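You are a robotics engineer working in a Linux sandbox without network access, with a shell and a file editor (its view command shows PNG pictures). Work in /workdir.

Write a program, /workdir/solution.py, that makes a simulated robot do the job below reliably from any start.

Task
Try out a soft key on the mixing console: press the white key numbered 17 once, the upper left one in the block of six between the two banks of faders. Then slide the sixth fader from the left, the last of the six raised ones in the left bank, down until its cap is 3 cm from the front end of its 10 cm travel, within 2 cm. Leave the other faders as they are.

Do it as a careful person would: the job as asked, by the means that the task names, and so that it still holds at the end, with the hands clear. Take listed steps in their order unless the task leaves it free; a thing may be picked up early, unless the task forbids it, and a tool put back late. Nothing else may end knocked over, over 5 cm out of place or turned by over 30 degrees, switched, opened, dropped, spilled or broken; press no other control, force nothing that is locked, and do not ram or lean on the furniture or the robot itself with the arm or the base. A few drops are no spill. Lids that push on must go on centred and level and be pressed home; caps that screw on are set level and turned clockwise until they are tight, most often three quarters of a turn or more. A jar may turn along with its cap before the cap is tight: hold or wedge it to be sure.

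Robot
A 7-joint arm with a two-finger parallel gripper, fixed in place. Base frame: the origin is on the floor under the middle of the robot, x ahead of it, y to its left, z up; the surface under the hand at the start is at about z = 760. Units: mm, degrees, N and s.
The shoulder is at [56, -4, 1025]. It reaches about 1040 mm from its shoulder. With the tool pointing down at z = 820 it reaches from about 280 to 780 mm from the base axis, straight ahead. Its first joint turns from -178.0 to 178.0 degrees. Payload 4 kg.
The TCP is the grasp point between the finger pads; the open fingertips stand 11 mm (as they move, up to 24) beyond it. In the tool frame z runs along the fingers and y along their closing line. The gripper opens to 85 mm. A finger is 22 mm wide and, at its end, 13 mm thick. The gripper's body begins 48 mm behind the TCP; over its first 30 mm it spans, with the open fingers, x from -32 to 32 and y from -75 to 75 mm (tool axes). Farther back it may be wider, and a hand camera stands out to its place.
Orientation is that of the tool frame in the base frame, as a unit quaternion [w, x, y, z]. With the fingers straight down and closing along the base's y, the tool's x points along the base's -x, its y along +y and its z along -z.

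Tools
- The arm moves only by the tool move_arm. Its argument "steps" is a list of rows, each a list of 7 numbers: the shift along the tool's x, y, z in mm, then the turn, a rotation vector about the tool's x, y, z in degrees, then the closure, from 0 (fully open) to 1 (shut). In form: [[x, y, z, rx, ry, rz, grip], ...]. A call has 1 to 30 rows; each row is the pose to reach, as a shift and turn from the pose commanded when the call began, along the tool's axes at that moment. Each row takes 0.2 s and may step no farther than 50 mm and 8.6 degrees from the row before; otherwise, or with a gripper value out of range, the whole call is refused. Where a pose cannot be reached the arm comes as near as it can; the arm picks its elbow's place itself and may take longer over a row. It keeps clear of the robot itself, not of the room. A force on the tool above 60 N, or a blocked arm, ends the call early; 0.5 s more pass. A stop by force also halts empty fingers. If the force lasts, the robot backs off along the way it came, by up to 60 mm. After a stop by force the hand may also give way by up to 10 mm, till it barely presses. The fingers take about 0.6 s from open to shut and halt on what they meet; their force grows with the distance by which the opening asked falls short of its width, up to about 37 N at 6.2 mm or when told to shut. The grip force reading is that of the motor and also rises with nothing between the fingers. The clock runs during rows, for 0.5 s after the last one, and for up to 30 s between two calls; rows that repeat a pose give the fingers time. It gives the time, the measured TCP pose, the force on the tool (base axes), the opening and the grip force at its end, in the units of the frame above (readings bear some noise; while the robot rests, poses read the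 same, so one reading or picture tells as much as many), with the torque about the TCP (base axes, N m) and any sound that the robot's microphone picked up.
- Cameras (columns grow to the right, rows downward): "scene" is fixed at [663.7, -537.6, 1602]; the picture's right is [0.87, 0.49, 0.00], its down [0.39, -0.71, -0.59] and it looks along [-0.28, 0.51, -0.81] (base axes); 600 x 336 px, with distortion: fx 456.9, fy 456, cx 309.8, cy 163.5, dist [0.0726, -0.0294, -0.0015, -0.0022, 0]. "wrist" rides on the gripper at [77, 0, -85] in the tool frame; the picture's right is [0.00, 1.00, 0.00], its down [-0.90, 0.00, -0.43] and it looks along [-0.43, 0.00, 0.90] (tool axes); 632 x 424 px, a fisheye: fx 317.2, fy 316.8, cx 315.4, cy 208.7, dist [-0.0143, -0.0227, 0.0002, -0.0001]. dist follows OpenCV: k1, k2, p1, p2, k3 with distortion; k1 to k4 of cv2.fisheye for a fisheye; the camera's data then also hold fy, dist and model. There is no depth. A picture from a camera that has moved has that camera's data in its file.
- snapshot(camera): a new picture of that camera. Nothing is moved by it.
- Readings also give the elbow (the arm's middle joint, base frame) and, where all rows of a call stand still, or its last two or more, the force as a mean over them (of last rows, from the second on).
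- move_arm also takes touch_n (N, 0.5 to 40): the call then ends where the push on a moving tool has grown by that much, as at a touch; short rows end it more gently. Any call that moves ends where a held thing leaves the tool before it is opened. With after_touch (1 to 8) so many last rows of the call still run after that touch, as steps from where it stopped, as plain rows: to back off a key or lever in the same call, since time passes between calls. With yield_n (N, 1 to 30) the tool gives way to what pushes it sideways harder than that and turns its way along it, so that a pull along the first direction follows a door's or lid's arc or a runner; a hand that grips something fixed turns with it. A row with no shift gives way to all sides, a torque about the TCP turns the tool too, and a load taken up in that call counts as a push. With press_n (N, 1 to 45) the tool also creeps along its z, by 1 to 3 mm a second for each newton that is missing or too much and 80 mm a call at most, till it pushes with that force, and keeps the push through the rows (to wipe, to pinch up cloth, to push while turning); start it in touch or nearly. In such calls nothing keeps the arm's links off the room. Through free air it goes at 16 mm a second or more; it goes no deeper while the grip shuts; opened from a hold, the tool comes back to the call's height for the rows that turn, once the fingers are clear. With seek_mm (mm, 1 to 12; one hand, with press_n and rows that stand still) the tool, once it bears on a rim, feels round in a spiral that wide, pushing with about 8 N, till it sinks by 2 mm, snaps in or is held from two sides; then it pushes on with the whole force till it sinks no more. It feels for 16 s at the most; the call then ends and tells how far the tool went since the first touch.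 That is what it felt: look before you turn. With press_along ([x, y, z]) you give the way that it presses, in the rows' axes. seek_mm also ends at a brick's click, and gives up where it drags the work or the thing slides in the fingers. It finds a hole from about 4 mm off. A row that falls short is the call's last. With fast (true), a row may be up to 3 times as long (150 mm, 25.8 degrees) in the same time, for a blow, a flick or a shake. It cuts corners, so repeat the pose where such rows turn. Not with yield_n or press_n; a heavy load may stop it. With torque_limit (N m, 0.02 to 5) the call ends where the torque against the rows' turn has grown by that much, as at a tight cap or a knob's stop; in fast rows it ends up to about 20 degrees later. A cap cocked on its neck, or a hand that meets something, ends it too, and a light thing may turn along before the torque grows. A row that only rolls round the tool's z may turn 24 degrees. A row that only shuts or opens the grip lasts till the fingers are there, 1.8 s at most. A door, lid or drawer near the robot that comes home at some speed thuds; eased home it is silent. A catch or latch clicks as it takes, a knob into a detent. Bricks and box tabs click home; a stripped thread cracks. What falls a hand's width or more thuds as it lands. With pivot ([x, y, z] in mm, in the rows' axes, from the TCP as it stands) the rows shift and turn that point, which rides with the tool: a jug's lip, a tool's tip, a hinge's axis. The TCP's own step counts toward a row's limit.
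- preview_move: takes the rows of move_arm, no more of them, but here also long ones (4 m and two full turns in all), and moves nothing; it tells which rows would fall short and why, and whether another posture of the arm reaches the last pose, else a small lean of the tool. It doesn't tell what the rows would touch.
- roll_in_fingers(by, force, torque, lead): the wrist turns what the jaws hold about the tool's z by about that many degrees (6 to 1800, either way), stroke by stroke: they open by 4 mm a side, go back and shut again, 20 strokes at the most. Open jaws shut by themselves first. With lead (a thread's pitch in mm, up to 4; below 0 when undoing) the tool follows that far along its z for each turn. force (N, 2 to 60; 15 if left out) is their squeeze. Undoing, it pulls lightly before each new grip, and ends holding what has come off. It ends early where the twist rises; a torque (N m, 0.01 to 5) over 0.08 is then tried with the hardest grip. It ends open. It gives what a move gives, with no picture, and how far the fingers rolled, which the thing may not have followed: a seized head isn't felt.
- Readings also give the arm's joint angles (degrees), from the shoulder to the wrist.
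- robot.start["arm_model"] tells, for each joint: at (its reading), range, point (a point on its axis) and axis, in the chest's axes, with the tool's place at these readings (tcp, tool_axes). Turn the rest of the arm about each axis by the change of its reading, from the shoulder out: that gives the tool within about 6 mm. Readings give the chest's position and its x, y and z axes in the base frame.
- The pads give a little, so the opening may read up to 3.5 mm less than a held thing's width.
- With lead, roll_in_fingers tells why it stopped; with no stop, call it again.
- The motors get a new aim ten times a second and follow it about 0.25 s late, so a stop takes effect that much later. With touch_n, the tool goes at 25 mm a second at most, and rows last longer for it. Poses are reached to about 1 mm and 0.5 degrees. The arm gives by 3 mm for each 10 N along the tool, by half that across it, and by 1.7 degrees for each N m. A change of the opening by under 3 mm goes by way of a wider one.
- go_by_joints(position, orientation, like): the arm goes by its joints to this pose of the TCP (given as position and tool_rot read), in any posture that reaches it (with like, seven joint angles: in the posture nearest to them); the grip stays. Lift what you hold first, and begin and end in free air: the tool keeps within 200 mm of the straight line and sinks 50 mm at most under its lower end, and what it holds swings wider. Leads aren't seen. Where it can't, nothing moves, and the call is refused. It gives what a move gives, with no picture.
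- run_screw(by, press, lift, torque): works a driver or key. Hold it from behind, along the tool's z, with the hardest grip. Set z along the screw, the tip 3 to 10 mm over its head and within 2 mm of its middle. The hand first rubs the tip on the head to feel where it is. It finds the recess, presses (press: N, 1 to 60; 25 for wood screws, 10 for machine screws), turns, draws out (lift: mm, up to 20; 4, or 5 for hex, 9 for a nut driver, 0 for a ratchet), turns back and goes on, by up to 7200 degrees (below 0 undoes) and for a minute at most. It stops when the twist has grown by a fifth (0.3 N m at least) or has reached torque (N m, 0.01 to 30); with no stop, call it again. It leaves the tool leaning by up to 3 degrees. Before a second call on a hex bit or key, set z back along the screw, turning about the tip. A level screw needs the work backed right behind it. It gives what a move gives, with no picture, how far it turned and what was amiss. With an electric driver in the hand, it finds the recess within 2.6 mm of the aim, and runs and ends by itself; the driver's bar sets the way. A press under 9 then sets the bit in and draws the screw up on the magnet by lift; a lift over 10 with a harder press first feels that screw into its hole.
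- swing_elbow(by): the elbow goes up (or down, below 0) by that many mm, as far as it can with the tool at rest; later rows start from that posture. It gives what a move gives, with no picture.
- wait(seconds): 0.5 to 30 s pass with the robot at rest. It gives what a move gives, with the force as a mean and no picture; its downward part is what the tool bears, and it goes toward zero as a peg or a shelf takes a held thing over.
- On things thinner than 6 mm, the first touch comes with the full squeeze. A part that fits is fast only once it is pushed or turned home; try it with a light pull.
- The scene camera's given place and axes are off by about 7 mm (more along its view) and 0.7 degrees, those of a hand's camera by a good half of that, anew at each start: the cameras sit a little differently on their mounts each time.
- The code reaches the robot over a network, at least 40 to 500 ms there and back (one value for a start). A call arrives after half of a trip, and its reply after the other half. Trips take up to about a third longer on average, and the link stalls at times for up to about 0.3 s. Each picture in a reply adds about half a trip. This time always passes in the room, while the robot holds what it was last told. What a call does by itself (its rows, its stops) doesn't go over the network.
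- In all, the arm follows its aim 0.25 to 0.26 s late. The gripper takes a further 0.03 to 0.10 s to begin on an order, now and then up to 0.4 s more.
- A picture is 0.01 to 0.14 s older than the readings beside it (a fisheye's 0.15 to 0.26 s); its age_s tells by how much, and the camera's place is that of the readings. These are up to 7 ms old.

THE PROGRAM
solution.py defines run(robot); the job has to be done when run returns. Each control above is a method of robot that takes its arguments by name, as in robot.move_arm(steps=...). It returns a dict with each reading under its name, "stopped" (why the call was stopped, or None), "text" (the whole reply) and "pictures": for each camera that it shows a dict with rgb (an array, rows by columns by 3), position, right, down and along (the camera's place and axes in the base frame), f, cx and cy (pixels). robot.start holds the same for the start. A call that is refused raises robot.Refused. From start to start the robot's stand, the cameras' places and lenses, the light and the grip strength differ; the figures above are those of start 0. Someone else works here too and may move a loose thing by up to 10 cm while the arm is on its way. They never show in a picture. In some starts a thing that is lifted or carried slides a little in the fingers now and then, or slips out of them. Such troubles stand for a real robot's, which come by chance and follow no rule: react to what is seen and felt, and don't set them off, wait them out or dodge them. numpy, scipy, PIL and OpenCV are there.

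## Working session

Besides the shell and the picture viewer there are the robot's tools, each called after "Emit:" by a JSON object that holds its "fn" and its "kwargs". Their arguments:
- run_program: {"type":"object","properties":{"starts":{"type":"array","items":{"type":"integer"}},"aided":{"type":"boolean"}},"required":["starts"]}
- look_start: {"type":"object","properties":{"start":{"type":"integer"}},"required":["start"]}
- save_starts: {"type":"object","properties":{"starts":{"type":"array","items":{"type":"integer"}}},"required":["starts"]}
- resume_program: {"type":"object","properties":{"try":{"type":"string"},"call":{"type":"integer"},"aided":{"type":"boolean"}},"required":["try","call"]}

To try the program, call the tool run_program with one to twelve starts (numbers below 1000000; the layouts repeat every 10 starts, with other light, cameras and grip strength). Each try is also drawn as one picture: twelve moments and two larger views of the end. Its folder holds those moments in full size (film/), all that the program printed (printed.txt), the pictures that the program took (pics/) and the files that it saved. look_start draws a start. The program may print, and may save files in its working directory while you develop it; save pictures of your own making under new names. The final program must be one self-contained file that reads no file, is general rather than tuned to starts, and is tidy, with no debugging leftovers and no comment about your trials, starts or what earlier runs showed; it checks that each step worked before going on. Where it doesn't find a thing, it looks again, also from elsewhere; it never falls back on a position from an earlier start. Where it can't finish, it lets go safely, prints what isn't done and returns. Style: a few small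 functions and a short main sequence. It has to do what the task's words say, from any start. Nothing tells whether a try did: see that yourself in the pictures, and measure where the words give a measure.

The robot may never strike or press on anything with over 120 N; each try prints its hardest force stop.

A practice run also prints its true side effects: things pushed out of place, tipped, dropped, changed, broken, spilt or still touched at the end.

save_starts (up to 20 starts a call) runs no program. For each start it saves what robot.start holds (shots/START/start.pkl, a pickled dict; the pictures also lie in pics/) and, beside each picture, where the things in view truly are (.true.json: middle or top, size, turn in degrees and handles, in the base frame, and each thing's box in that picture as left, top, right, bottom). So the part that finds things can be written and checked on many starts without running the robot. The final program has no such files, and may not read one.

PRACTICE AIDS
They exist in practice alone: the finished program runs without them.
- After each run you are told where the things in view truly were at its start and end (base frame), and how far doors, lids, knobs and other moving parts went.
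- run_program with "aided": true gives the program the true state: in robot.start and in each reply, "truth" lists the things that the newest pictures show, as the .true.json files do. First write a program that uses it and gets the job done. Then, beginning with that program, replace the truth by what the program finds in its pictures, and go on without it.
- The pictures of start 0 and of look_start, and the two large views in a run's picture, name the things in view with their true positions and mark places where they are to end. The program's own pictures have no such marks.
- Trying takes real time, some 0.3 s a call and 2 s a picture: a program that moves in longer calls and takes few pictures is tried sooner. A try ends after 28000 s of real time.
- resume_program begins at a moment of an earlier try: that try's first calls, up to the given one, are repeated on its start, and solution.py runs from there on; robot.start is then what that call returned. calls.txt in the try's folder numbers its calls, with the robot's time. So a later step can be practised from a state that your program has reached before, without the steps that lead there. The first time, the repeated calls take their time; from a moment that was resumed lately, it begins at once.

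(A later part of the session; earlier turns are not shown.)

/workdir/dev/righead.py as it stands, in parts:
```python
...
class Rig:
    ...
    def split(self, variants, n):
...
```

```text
truly, at the end (base frame, mm): soft seventeen key middle [679.0, -212.0, 845.0], slid to -0.0 (shut 0.0, open 2.0); strip six fader middle [595.0, -18.0, 844.0], slid to 29.5 (shut 0.0, open 100.0); strip five fader middle [636.0, 8.0, 847.0], slid to 70.5 (shut 0.0, open 100.0); strip four fader middle [635.0, 34.0, 847.0], slid to 69.0 (shut 0.0, open 100.0); strip six solo key middle [713.0, -18.0, 849.0], slid to -0.0 (shut 0.0, open 2.0); strip five solo key middle [713.0, 8.0, 849.0], slid to -0.0 (shut 0.0, open 2.0); strip six select key middle [731.0, -18.0, 854.0], slid to -0.0 (shut 0.0, open 2.0); strip seven solo key middle [713.0, -45.0, 849.0], slid to -0.0 (shut 0.0, open 2.0); strip five select key middle [731.0, 8.0, 854.0], slid to -0.0 (shut 0.0, open 2.0); strip three fader middle [638.0, 60.0, 847.0], slid to 72.0 (shut 0.0, open 100.0); strip four solo key middle [713.0, 34.0, 849.0], slid to -0.0 (shut 0.0, open 2.0); strip seven select key middle [731.0, -45.0, 854.0], slid to -0.0 (shut 0.0, open 2.0); strip four select key middle [731.0, 34.0, 854.0], slid to -0.0 (shut 0.0, open 2.0); strip six mute key middle [752.0, -18.0, 859.0], slid to -0.0 (shut 0.0, open 2.0); strip five mute key middle [752.0, 8.0, 859.0], slid to -0.0 (shut 0.0, open 2.0); strip eight solo key middle [713.0, -71.0, 849.0], slid to -0.0 (shut 0.0, open 2.0)
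truly, parts that move: soft seventeen key slides from 0 (shut) to 2 (open) mm: -0 at the start, -0 to -0 on the way, -0 at the end; strip six fader slides from 0 (shut) to 100 (open) mm: 70.5 at the start, 29.5 to 70.5 on the way, 29.5 at the end; strip one fader slides from 0 (shut) to 100 (open) mm: 66 at the start, 66 to 66 on the way, 66 at the end; strip two fader slides from 0 (shut) to 100 (open) mm: 60 at the start, 60 to 60 on the way, 60 at the end; strip three fader slides from 0 (shut) to 100 (open) mm: 72 at the start, 72 to 72 on the way, 72 at the end; strip four fader slides from 0 (shut) to 100 (open) mm: 69 at the start, 69 to 69 on the way, 69 at the end; strip seven fader slides from 0 (shut) to 100 (open) mm: -0 at the start, -0 to -0 on the way, -0 at the end; strip five fader slides from 0 (shut) to 100 (open) mm: 70.5 at the start, 70.5 to 70.5 on the way, 70.5 at the end
Done: key 17 pressed once, fader 6 at 30 mm.

start 223607: the program ran to its end; ended at 53 s after 27 calls; force stops 0; side effects: none; picture: runs/029_start223607/film.png
truly, at the start (base frame, mm): soft seventeen key middle [679.0, -111.0, 845.0], slid to -0.0 (shut 0.0, open 2.0); strip six fader middle [636.0, 82.0, 847.0], slid to 70.5 (shut 0.0, open 100.0); strip two fader middle [626.0, 187.0, 847.0], slid to 60.0 (shut 0.0, open 100.0); left layer d key middle [564.0, 258.0, 836.0], slid to -0.0 (shut 0.0, open 2.0); strip three fader middle [638.0, 160.0, 847.0], slid to 72.0 (shut 0.0, open 100.0); strip one fader middle [632.0, 213.0, 847.0], slid to 66.0 (shut 0.0, open 100.0); left layer c key middle [583.0, 258.0, 838.0], slid to -0.0 (shut 0.0, open 2.0); strip four fader middle [635.0, 134.0, 847.0], slid to 69.0 (shut 0.0, open 100.0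); strip seven fader middle [566.0, 56.0, 842.0], slid to -0.0 (shut 0.0, open 100.0); left layer b key middle [602.0, 258.0, 839.0], slid to -0.0 (shut 0.0, open 2.0); strip five fader middle [636.0, 108.0, 847.0], slid to 70.5 (shut 0.0, open 100.0); left layer a key middle [621.0, 258.0, 840.0], slid to -0.0 (shut 0.0, open 2.0); strip eight fader middle [566.0, 29.0, 842.0], slid to -0.0 (shut 0.0, open 100.0); strip nine fader middle [566.0, 3.0, 842.0], slid to -0.0 (shut 0.0, open 100.0); strip ten fader middle [566.0, -23.0, 842.0], slid to -0.0 (shut 0.0, open 100.0); strip three solo key middle [713.0, 160.0, 849.0], slid to -0.0 (shut 0.0, open 2.0)
truly, at the end (base frame, mm): soft seventeen key middle [679.0, -111.0, 845.0], slid to -0.0 (shut 0.0, open 2.0); strip six fader middle [596.0, 82.0, 844.0], slid to 30.0 (shut 0.0, open 100.0); strip five fader middle [636.0, 108.0, 847.0], slid to 70.5 (shut 0.0, open 100.0); strip four fader middle [635.0, 134.0, 847.0], slid to 69.0 (shut 0.0, open 100.0); strip six solo key middle [713.0, 82.0, 849.0], slid to -0.0 (shut 0.0, open 2.0); strip five solo key middle [713.0, 108.0, 849.0], slid to -0.0 (shut 0.0, open 2.0); strip three fader middle [638.0, 160.0, 847.0], slid to 72.0 (shut 0.0, open 100.0); strip seven solo key middle [713.0, 56.0, 849.0], slid to -0.0 (shut 0.0, open 2.0); strip six select key middle [731.0, 82.0, 854.0], slid to -0.0 (shut 0.0, open 2.0); strip five select key middle [731.0, 108.0, 854.0], slid to -0.0 (shut 0.0, open 2.0); strip four solo key middle [713.0, 134.0, 849.0], slid to -0.0 (shut 0.0, open 2.0); strip seven select key middle [731.0, 56.0, 854.0], slid to -0.0 (shut 0.0, open 2.0); strip four select key middle [731.0, 134.0, 854.0], slid to -0.0 (shut 0.0, open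 2.0); strip six mute key middle [752.0, 82.0, 859.0], slid to -0.0 (shut 0.0, open 2.0); strip eight solo key middle [713.0, 29.0, 849.0], slid to -0.0 (shut 0.0, open 2.0); strip five mute key middle [752.0, 108.0, 859.0], slid to -0.0 (shut 0.0, open 2.0)
truly, parts that move: soft seventeen key slides from 0 (shut) to 2 (open) mm: -0 at the start, -0 to -0 on the way, -0 at the end; strip six fader slides from 0 (shut) to 100 (open) mm: 70.5 at the start, 30 to 70.5 on the way, 30 at the end; strip two fader slides from 0 (shut) to 100 (open) mm: 60 at the start, 60 to 60 on the way, 60 at the end; left layer d key slides from 0 (shut) to 2 (open) mm: -0 at the start, -0 to -0 on the way, -0 at the end; strip three fader slides from 0 (shut) to 100 (open) mm: 72 at the start, 72 to 72 on the way, 72 at the end; strip one fader slides from 0 (shut) to 100 (open) mm: 66 at the start, 66 to 66 on the way, 66 at the end; left layer c key slides from 0 (shut) to 2 (open) mm: -0 at the start, -0 to -0 on the way, -0 at the end; strip four fader slides from 0 (shut) to 100 (open) mm: 69 at the start, 69 to 69 on the way, 69 at the end
Done: key 17 pressed once, fader 6 at 30 mm.

start 299798: the program ran to its end; ended at 40 s after 27 calls; force stops 0; side effects: none; picture: runs/029_start299798/film.png
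truly, at the start (base frame, mm): soft seventeen key middle [679.0, -162.0, 845.0], slid to -0.0 (shut 0.0, open 2.0); strip six fader middle [636.0, 32.0, 847.0], slid to 70.5 (shut 0.0, open 100.0); strip twelve fader middle [566.0, -126.0, 842.0], slid to -0.0 (shut 0.0, open 100.0); strip eleven fader middle [566.0, -99.0, 842.0], slid to -0.0 (shut 0.0, open 100.0); right layer d key middle [564.0, -213.0, 836.0], slid to -0.0 (shut 0.0, open 2.0); strip thirteen fader middle [566.0, -248.0, 842.0], slid to -0.0 (shut 0.0, open 100.0); strip ten fader middle [566.0, -73.0, 842.0], slid to -0.0 (shut 0.0, open 100.0); right layer c key middle [583.0, -213.0, 838.0], slid to -0.0 (shut 0.0, open 2.0); strip fourteen fader middle [566.0, -274.0, 842.0], slid to -0.0 (shut 0.0, open 100.0); strip nine fader middle [566.0, -47.0, 842.0], slid to -0.0 (shut 0.0, open 100.0); strip fifteen fader middle [566.0, -301.0, 842.0], slid to -0.0 (shut 0.0, open 100.0); strip eight fader middle [566.0, -21.0, 842.0], slid to -0.0 (shut 0.0, open 100.0); right layer a key middle [621.0, -213.0, 840.0], slid to -0.0 (shut 0.0, open 2.0); strip sixteen fader middle [566.0, -327.0, 842.0], slid to -0.0 (shut 0.0, open 100.0); strip seven fader middle [566.0, 5.0, 842.0], slid to -0.0 (shut 0.0, open 100.0); soft eighteen key middle [664.0, -162.0, 843.0], slid to -0.0 (shut 0.0, open 2.0)
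truly, at the end (base frame, mm): soft seventeen key middle [679.0, -162.0, 845.0], slid to -0.0 (shut 0.0, open 2.0); strip six fader middle [596.0, 32.0, 844.0], slid to 30.1 (shut 0.0, open 100.0); strip five fader middle [636.0, 58.0, 847.0], slid to 70.5 (shut 0.0, open 100.0); strip four fader middle [635.0, 84.0, 847.0], slid to 69.0 (shut 0.0, open 100.0); strip six solo key middle [713.0, 32.0, 849.0], slid to -0.0 (shut 0.0, open 2.0); strip five solo key middle [713.0, 58.0, 849.0], slid to -0.0 (shut 0.0, open 2.0); strip seven solo key middle [713.0, 5.0, 849.0], slid to -0.0 (shut 0.0, open 2.0); strip six select key middle [731.0, 32.0, 854.0], slid to -0.0 (shut 0.0, open 2.0); strip five select key middle [731.0, 58.0, 854.0], slid to -0.0 (shut 0.0, open 2.0); strip three fader middle [638.0, 110.0, 847.0], slid to 72.0 (shut 0.0, open 100.0); strip four solo key middle [713.0, 84.0, 849.0], slid to -0.0 (shut 0.0, open 2.0); strip seven select key middle [731.0, 5.0, 854.0], slid to -0.0 (shut 0.0, open 2.0); strip four select key middle [731.0, 84.0, 854.0], slid to -0.0 (shut 0.0, open 2.0); strip six mute key middle [752.0, 32.0, 859.0], slid to -0.0 (shut 0.0, open 2.0); strip eight solo key middle [713.0, -21.0, 849.0], slid to -0.0 (shut 0.0, open 2.0); strip five mute key middle [752.0, 58.0, 859.0], slid to -0.0 (shut 0.0, open 2.0)
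truly, parts that move: soft seventeen key slides from 0 (shut) to 2 (open) mm: -0 at the start, -0 to -0 on the way, -0 at the end; strip six fader slides from 0 (shut) to 100 (open) mm: 70.5 at the start, 30.1 to 70.5 on the way, 30.1 at the end; strip twelve fader slides from 0 (shut) to 100 (open) mm: -0 at the start, -0 to -0 on the way, -0 at the end; strip eleven fader slides from 0 (shut) to 100 (open) mm: -0 at the start, -0 to -0 on the way, -0 at the end; right layer d key slides from 0 (shut) to 2 (open) mm: -0 at the start, -0 to -0 on the way, -0 at the end; strip thirteen fader slides from 0 (shut) to 100 (open) mm: -0 at the start, -0 to -0 on the way, -0 at the end; strip ten fader slides from 0 (shut) to 100 (open) mm: -0 at the start, -0 to -0 on the way, -0 at the end; right layer c key slides from 0 (shut) to 2 (open) mm: -0 at the start, -0 to -0 on the way, -0 at the end
Done: key 17 pressed once, fader 6 at 31 mm.

start 161809: the program ran to its end; ended at 41 s after 27 calls; force stops 0; side effects: none; picture: runs/029_start161809/film.png
truly, at the start (base frame, mm): soft seventeen key middle [679.0, -211.0, 845.0], slid to -0.0 (shut 0.0, open 2.0); strip six fader middle [636.0, -18.0, 847.0], slid to 70.5 (shut 0.0, open 100.0); strip thirteen fader middle [566.0, -298.0, 842.0], slid to -0.0 (shut 0.0, open 100.0); strip twelve fader middle [566.0, -175.0, 842.0], slid to -0.0 (shut 0.0, open 100.0); strip fourteen fader middle [566.0, -324.0, 842.0], slid to -0.0 (shut 0.0, open 100.0); strip eleven fader middle [566.0, -149.0, 842.0], slid to -0.0 (shut 0.0, open 100.0); strip fifteen fader middle [566.0, -350.0, 842.0], slid to -0.0 (shut 0.0, open 100.0); strip ten fader middle [566.0, -123.0, 842.0], slid to -0.0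 (shut 0.0, open 100.0); strip sixteen fader middle [566.0, -377.0, 842.0], slid to -0.0 (shut 0.0, open 100.0); strip nine fader middle [566.0, -97.0, 842.0], slid to -0.0 (shut 0.0, open 100.0)
truly, at the end (base frame, mm): soft seventeen key middle [679.0, -211.0, 845.0], slid to -0.0 (shut 0.0, open 2.0); strip six fader middle [595.0, -18.0, 844.0], slid to 28.8 (shut 0.0, open 100.0); strip five fader middle [636.0, 8.0, 847.0], slid to 70.5 (shut 0.0, open 100.0); strip four fader middle [635.0, 34.0, 847.0], slid to 69.0 (shut 0.0, open 100.0); strip six solo key middle [713.0, -18.0, 849.0], slid to -0.0 (shut 0.0, open 2.0); strip five solo key middle [713.0, 8.0, 849.0], slid to -0.0 (shut 0.0, open 2.0); strip seven solo key middle [713.0, -44.0, 849.0], slid to -0.0 (shut 0.0, open 2.0); strip six select key middle [731.0, -18.0, 854.0], slid to -0.0 (shut 0.0, open 2.0); strip three fader middle [638.0, 60.0, 847.0], slid to 72.0 (shut 0.0, open 100.0); strip four solo key middle [713.0, 34.0, 849.0], slid to -0.0 (shut 0.0, open 2.0); strip seven select key middle [731.0, -44.0, 854.0], slid to -0.0 (shut 0.0, open 2.0); strip four select key middle [731.0, 34.0, 854.0], slid to -0.0 (shut 0.0, open 2.0); strip eight solo key middle [713.0, -71.0, 849.0], slid to -0.0 (shut 0.0, open 2.0); strip six mute key middle [752.0, -18.0, 859.0], slid to -0.0 (shut 0.0, open 2.0); strip seven mute key middle [752.0, -44.0, 859.0], slid to -0.0 (shut 0.0, open 2.0); strip eight select key middle [731.0, -71.0, 854.0], slid to -0.0 (shut 0.0, open 2.0)
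truly, parts that move: soft seventeen key slides from 0 (shut) to 2 (open) mm: -0 at the start, -0 to -0 on the way, -0 at the end; strip six fader slides from 0 (shut) to 100 (open) mm: 70.5 at the start, 28.8 to 70.5 on the way, 28.8 at the end; strip thirteen fader slides from 0 (shut) to 100 (open) mm: -0 at the start, -0 to -0 on the way, -0 at the end; strip twelve fader slides from 0 (shut) to 100 (open) mm: -0 at the start, -0 to -0 on the way, -0 at the end; strip fourteen fader slides from 0 (shut) to 100 (open) mm: -0 at the start, -0 to -0 on the way, -0 at the end; strip eleven fader slides from 0 (shut) to 100 (open) mm: -0 at the start, -0 to -0 on the way, -0 at the end; strip fifteen fader slides from 0 (shut) to 100 (open) mm: -0 at the start, -0 to -0 on the way, -0 at the end; strip ten fader slides from 0 (shut) to 100 (open) mm: -0 at the start, -0 to -0 on the way, -0 at the end
Done: key 17 pressed once, fader 6 at 30 mm.

start 693146: the program ran to its end; ended at 47 s after 27 calls; force stops 0; side effects: none; picture: runs/029_start693146/film.png
truly, at the start (base frame, mm): soft seventeen key middle [679.0, -211.0, 845.0], slid to -0.0 (shut 0.0, open 2.0); strip six fader middle [636.0, -18.0, 847.0], slid to 70.5 (shut 0.0, open 100.0); strip twelve fader middle [566.0, -175.0, 842.0], slid to -0.0 (shut 0.0, open 100.0); strip eleven fader middle [566.0, -149.0, 842.0], slid to -0.0 (shut 0.0, open 100.0); strip ten fader middle [566.0, -123.0, 842.0], slid to -0.0 (shut 0.0, open 100.0); strip thirteen fader middle [566.0, -298.0, 842.0], slid to -0.0 (shut 0.0, open 100.0); strip nine fader middle [566.0, -97.0, 842.0], slid to -0.0 (shut 0.0, open 100.0)
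truly, at the end (base frame, mm): soft seventeen key middle [679.0, -211.0, 845.0], slid to -0.0 (shut 0.0, open 2.0); strip six fader middle [596.0, -18.0, 844.0], slid to 29.9 (shut 0.0, open 100.0); strip five fader middle [636.0, 8.0, 847.0], slid to 70.5 (shut 0.0, open 100.0); strip four fader middle [635.0, 34.0, 847.0], slid to 69.0 (shut 0.0, open 100.0); strip six solo key middle [713.0, -18.0, 849.0], slid to -0.0 (shut 0.0, open 2.0); strip five solo key middle [713.0, 8.0, 849.0], slid to -0.0 (shut 0.0, open 2.0); strip three fader middle [638.0, 60.0, 847.0], slid to 72.0 (shut 0.0, open 100.0); strip six select key middle [731.0, -18.0, 854.0], slid to -0.0 (shut 0.0, open 2.0); strip seven solo key middle [713.0, -44.0, 849.0], slid to -0.0 (shut 0.0, open 2.0); strip five select key middle [731.0, 8.0, 854.0], slid to -0.0 (shut 0.0, open 2.0); strip four solo key middle [713.0, 34.0, 849.0], slid to -0.0 (shut 0.0, open 2.0); strip seven select key middle [731.0, -44.0, 854.0], slid to -0.0 (shut 0.0, open 2.0); strip four select key middle [731.0, 34.0, 854.0], slid to -0.0 (shut 0.0, open 2.0); strip six mute key middle [752.0, -18.0, 859.0], slid to -0.0 (shut 0.0, open 2.0); strip five mute key middle [752.0, 8.0, 859.0], slid to -0.0 (shut 0.0, open 2.0); strip eight solo key middle [713.0, -71.0, 849.0], slid to -0.0 (shut 0.0, open 2.0)
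truly, parts that move: soft seventeen key slides from 0 (shut) to 2 (open) mm: -0 at the start, -0 to -0 on the way, -0 at the end; strip six fader slides from 0 (shut) to 100 (open) mm: 70.5 at the start, 29.9 to 70.5 on the way, 29.9 at the end; strip twelve fader slides from 0 (shut) to 100 (open) mm: -0 at the start, -0 to -0 on the way, -0 at the end; strip eleven fader slides from 0 (shut) to 100 (open) mm: -0 at the start, -0 to -0 on the way, -0 at the end; strip ten fader slides from 0 (shut) to 100 (open) mm: -0 at the start, -0 to -0 on the way, -0 at the end; strip thirteen fader slides from 0 (shut) to 100 (open) mm: -0 at the start, -0 to -0 on the way, -0 at the end; strip nine fader slides from 0 (shut) to 100 (open) mm: -0 at the start, -0 to -0 on the way, -0 at the end; strip eight fader slides from 0 (shut) to 100 (open) mm: -0 at the start, -0 to -0 on the way, -0 at the end
Done: key 17 pressed once, fader 6 at 32 mm.

start 866023: the program ran to its end; ended at 39 s after 27 calls; force stops 0; side effects: none; picture: runs/029_start866023/film.png
truly, at the start (base frame, mm): soft seventeen key middle [679.0, -211.0, 845.0], slid to -0.0 (shut 0.0, open 2.0); strip six fader middle [636.0, -18.0, 847.0], slid to 70.5 (shut 0.0, open 100.0); strip eleven fader middle [566.0, -149.0, 842.0], slid to -0.0 (shut 0.0, open 100.0); strip twelve fader middle [566.0, -175.0, 842.0], slid to -0.0 (shut 0.0, open 100.0); strip ten fader middle [566.0, -123.0, 842.0], slid to -0.0 (shut 0.0, open 100.0); strip nine fader middle [566.0, -97.0, 842.0], slid to -0.0 (shut 0.0, open 100.0); strip eight fader middle [566.0, -71.0, 842.0], slid to -0.0 (shut 0.0, open 100.0); strip seven fader middle [566.0, -44.0, 842.0], slid to -0.0 (shut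 0.0, open 100.0); right layer d key middle [564.0, -262.0, 836.0], slid to -0.0 (shut 0.0, open 2.0); strip thirteen fader middle [566.0, -298.0, 842.0], slid to -0.0 (shut 0.0, open 100.0); right layer c key middle [583.0, -262.0, 838.0], slid to -0.0 (shut 0.0, open 2.0)
truly, at the end (base frame, mm): soft seventeen key middle [679.0, -211.0, 845.0], slid to -0.0 (shut 0.0, open 2.0); strip six fader middle [595.0, -18.0, 844.0], slid to 29.6 (shut 0.0, open 100.0); strip five fader middle [636.0, 8.0, 847.0], slid to 70.5 (shut 0.0, open 100.0); strip four fader middle [635.0, 34.0, 847.0], slid to 69.0 (shut 0.0, open 100.0); strip six solo key middle [713.0, -18.0, 849.0], slid to -0.0 (shut 0.0, open 2.0); strip five solo key middle [713.0, 8.0, 849.0], slid to -0.0 (shut 0.0, open 2.0); strip six select key middle [731.0, -18.0, 854.0], slid to -0.0 (shut 0.0, open 2.0); strip seven solo key middle [713.0, -44.0, 849.0], slid to -0.0 (shut 0.0, open 2.0); strip five select key middle [731.0, 8.0, 854.0], slid to -0.0 (shut 0.0, open 2.0); strip three fader middle [638.0, 60.0, 847.0], slid to 72.0 (shut 0.0, open 100.0); strip four solo key middle [713.0, 34.0, 849.0], slid to -0.0 (shut 0.0, open 2.0); strip seven select key middle [731.0, -44.0, 854.0], slid to -0.0 (shut 0.0, open 2.0); strip four select key middle [731.0, 34.0, 854.0], slid to -0.0 (shut 0.0, open 2.0); strip six mute key middle [752.0, -18.0, 859.0], slid to -0.0 (shut 0.0, open 2.0); strip five mute key middle [752.0, 8.0, 859.0], slid to -0.0 (shut 0.0, open 2.0); strip eight solo key middle [713.0, -71.0, 849.0], slid to -0.0 (shut 0.0, open 2.0)
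truly, parts that move: soft seventeen key slides from 0 (shut) to 2 (open) mm: -0 at the start, -0 to -0 on the way, -0 at the end; strip six fader slides from 0 (shut) to 100 (open) mm: 70.5 at the start, 29.6 to 70.5 on the way, 29.6 at the end; strip eleven fader slides from 0 (shut) to 100 (open) mm: -0 at the start, -0 to -0 on the way, -0 at the end; strip twelve fader slides from 0 (shut) to 100 (open) mm: -0 at the start, -0 to -0 on the way, -0 at the end; strip ten fader slides from 0 (shut) to 100 (open) mm: -0 at the start, -0 to -0 on the way, -0 at the end; strip nine fader slides from 0 (shut) to 100 (open) mm: -0 at the start, -0 to -0 on the way, -0 at the end; strip eight fader slides from 0 (shut) to 100 (open) mm: -0 at the start, -0 to -0 on the way, -0 at the end; strip seven fader slides from 0 (shut) to 100 (open) mm: -0 at the start, -0 to -0 on the way, -0 at the end
Done: key 17 pressed once, fader 6 at 30 mm.
```

```bash
cd /workdir && cat runs/029_start130450/calls.txt | cut -c1-170; ls runs/029_start130450/pics runs/029_start866023/pics
```

```text
1 2.7 s go_by_joints
2 4.4 s move_arm
3 4.5 s snapshot
4 6.8 s move_arm
5 6.9 s snapshot
6 10.5 s move_arm
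7 10.6 s snapshot
8 14.3 s move_arm
9 14.4 s snapshot
10 16.3 s move_arm
11 16.4 s snapshot
12 18.1 s move_arm
13 19.8 s move_arm
14 21.8 s move_arm
15 23.4 s move_arm
16 25.0 s move_arm
17 25.1 s snapshot
18 27.6 s move_arm
19 27.7 s snapshot
20 29.2 s move_arm
21 30.4 s move_arm
22 32.9 s move_arm
23 34.1 s move_arm
24 37.9 s move_arm
25 39.1 s move_arm
26 40.7 s move_arm
27 42.1 s move_arm
28 42.3 s snapshot
29 44.0 s move_arm
runs/029_start130450/pics:
000_scene.json
000_scene.png
000_wrist.json
000_wrist.png
003_wrist.json
003_wrist.png
006_wrist.json
006_wrist.png
008_wrist.json
008_wrist.png
011_wrist.json
011_wrist.png
013_wrist.json
013_wrist.png
021_wrist.json
021_wrist.png
023_wrist.json
023_wrist.png
034_wrist.json
034_wrist.png

runs/029_start866023/pics:
000_scene.json
000_scene.png
000_wrist.json
000_wrist.png
003_wrist.json
003_wrist.png
006_wrist.json
006_wrist.png
008_wrist.json
008_wrist.png
011_wrist.json
011_wrist.png
013_wrist.json
013_wrist.png
020_wrist.json
020_wrist.png
023_wrist.json
023_wrist.png
031_wrist.json
031_wrist.png
```

View /workdir/runs/029_start866023/film.png

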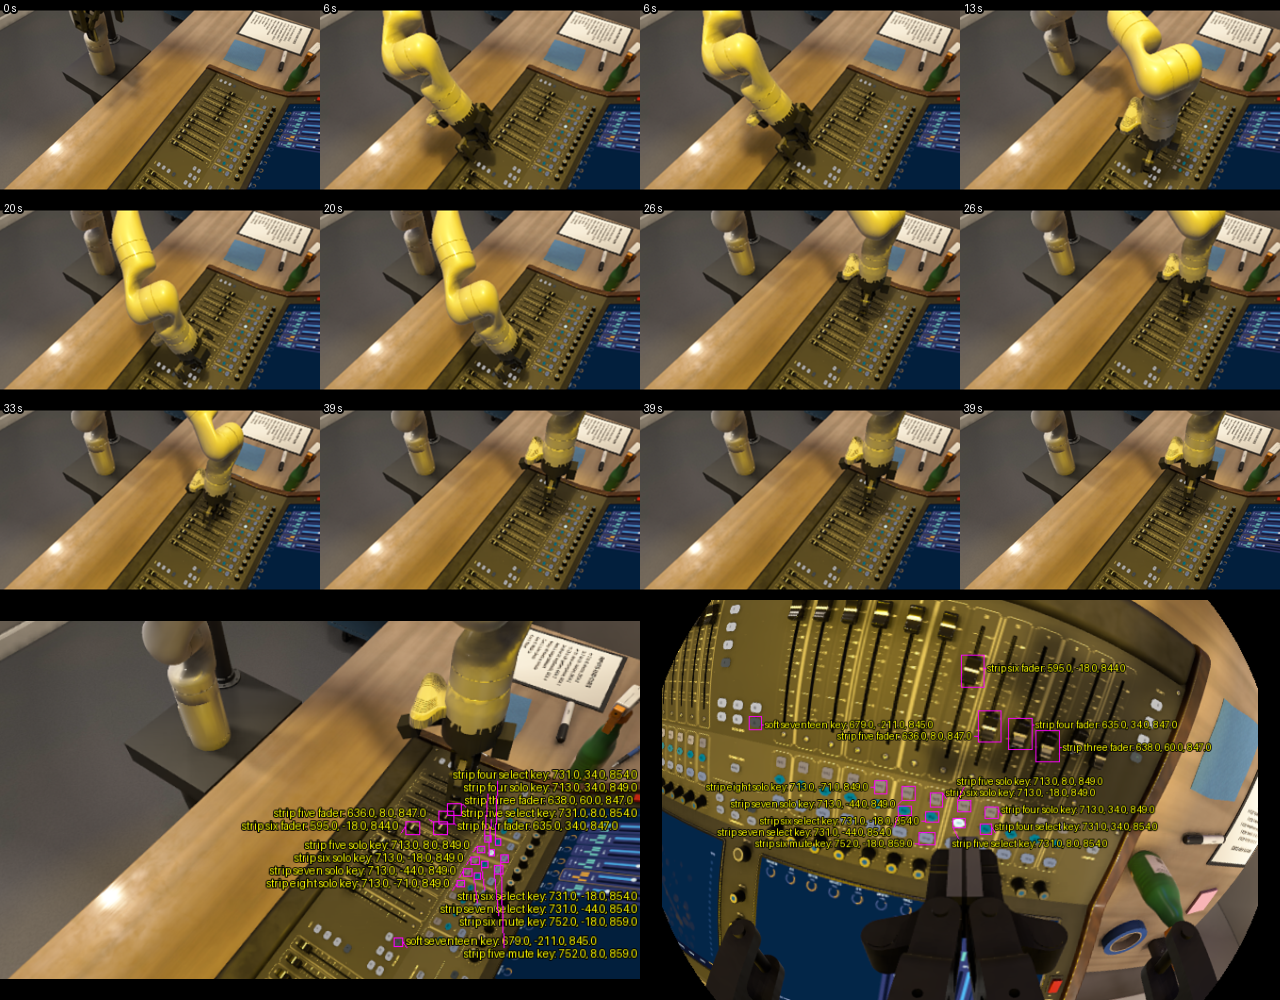

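```bash
cd /workdir && python - <<'EOF'
import glob, cv2, numpy as np
tiles=[]
for d in sorted(glob.glob('runs/029_*')):
    p=sorted(glob.glob(d+'/pics/*_wrist.png'))
    a,b=p[-4],p[-3]
    t=np.hstack([cv2.imread(x)[90:230,200:400] for x in (a,b)])
    t=cv2.copyMakeBorder(t,16,2,2,6,cv2.BORDER_CONSTANT)
    cv2.putText(t,d.split('start')[1]+' before | after',(4,12),0,0.42,(255,255,255),1)
    tiles.append(t)
cv2.imwrite('dev/keys029.png',np.vstack([np.hstack(tiles[i:i+3]) for i in range(0,12,3)]))
EOF
cmp solution.py runs/029_start866023/solution.py && echo same; grep -n -i -E "start|DEV|open\(|truth" solution.py
```

```text
same
18:TRAVEL_START, TRAVEL, CAP_LENGTH = -113.3, 100.0, 22.0
94:        self.robot, self.reading = robot, robot.start
176:    line, left, right = (console.brightness(picture, TRAVEL_START + along, vs + side, PANEL_N)
254:    """Find the console roughly, looking over the desk from the height of the start."""
327:    middle = console.point((TRAVEL_START + TRAVEL / 2, near, 0.0))
345:        u = TRAVEL_START + cap_at + side * ((CAP_LENGTH + FINGER_WIDTH) / 2 + gap)
```

View /workdir/dev/keys029.png

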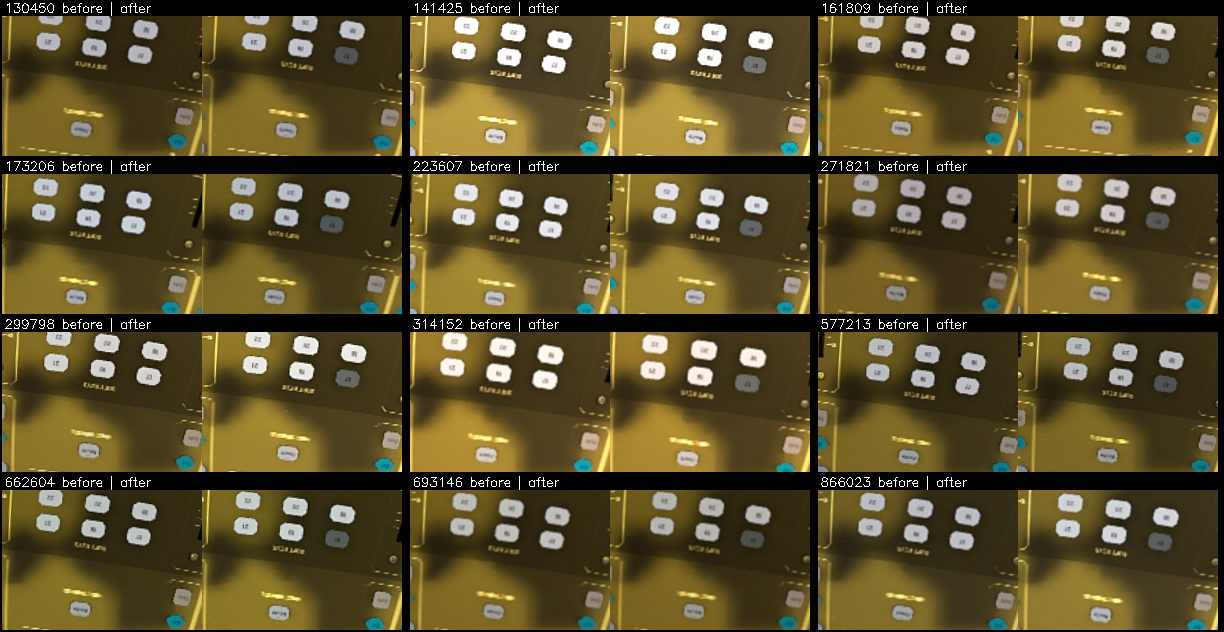

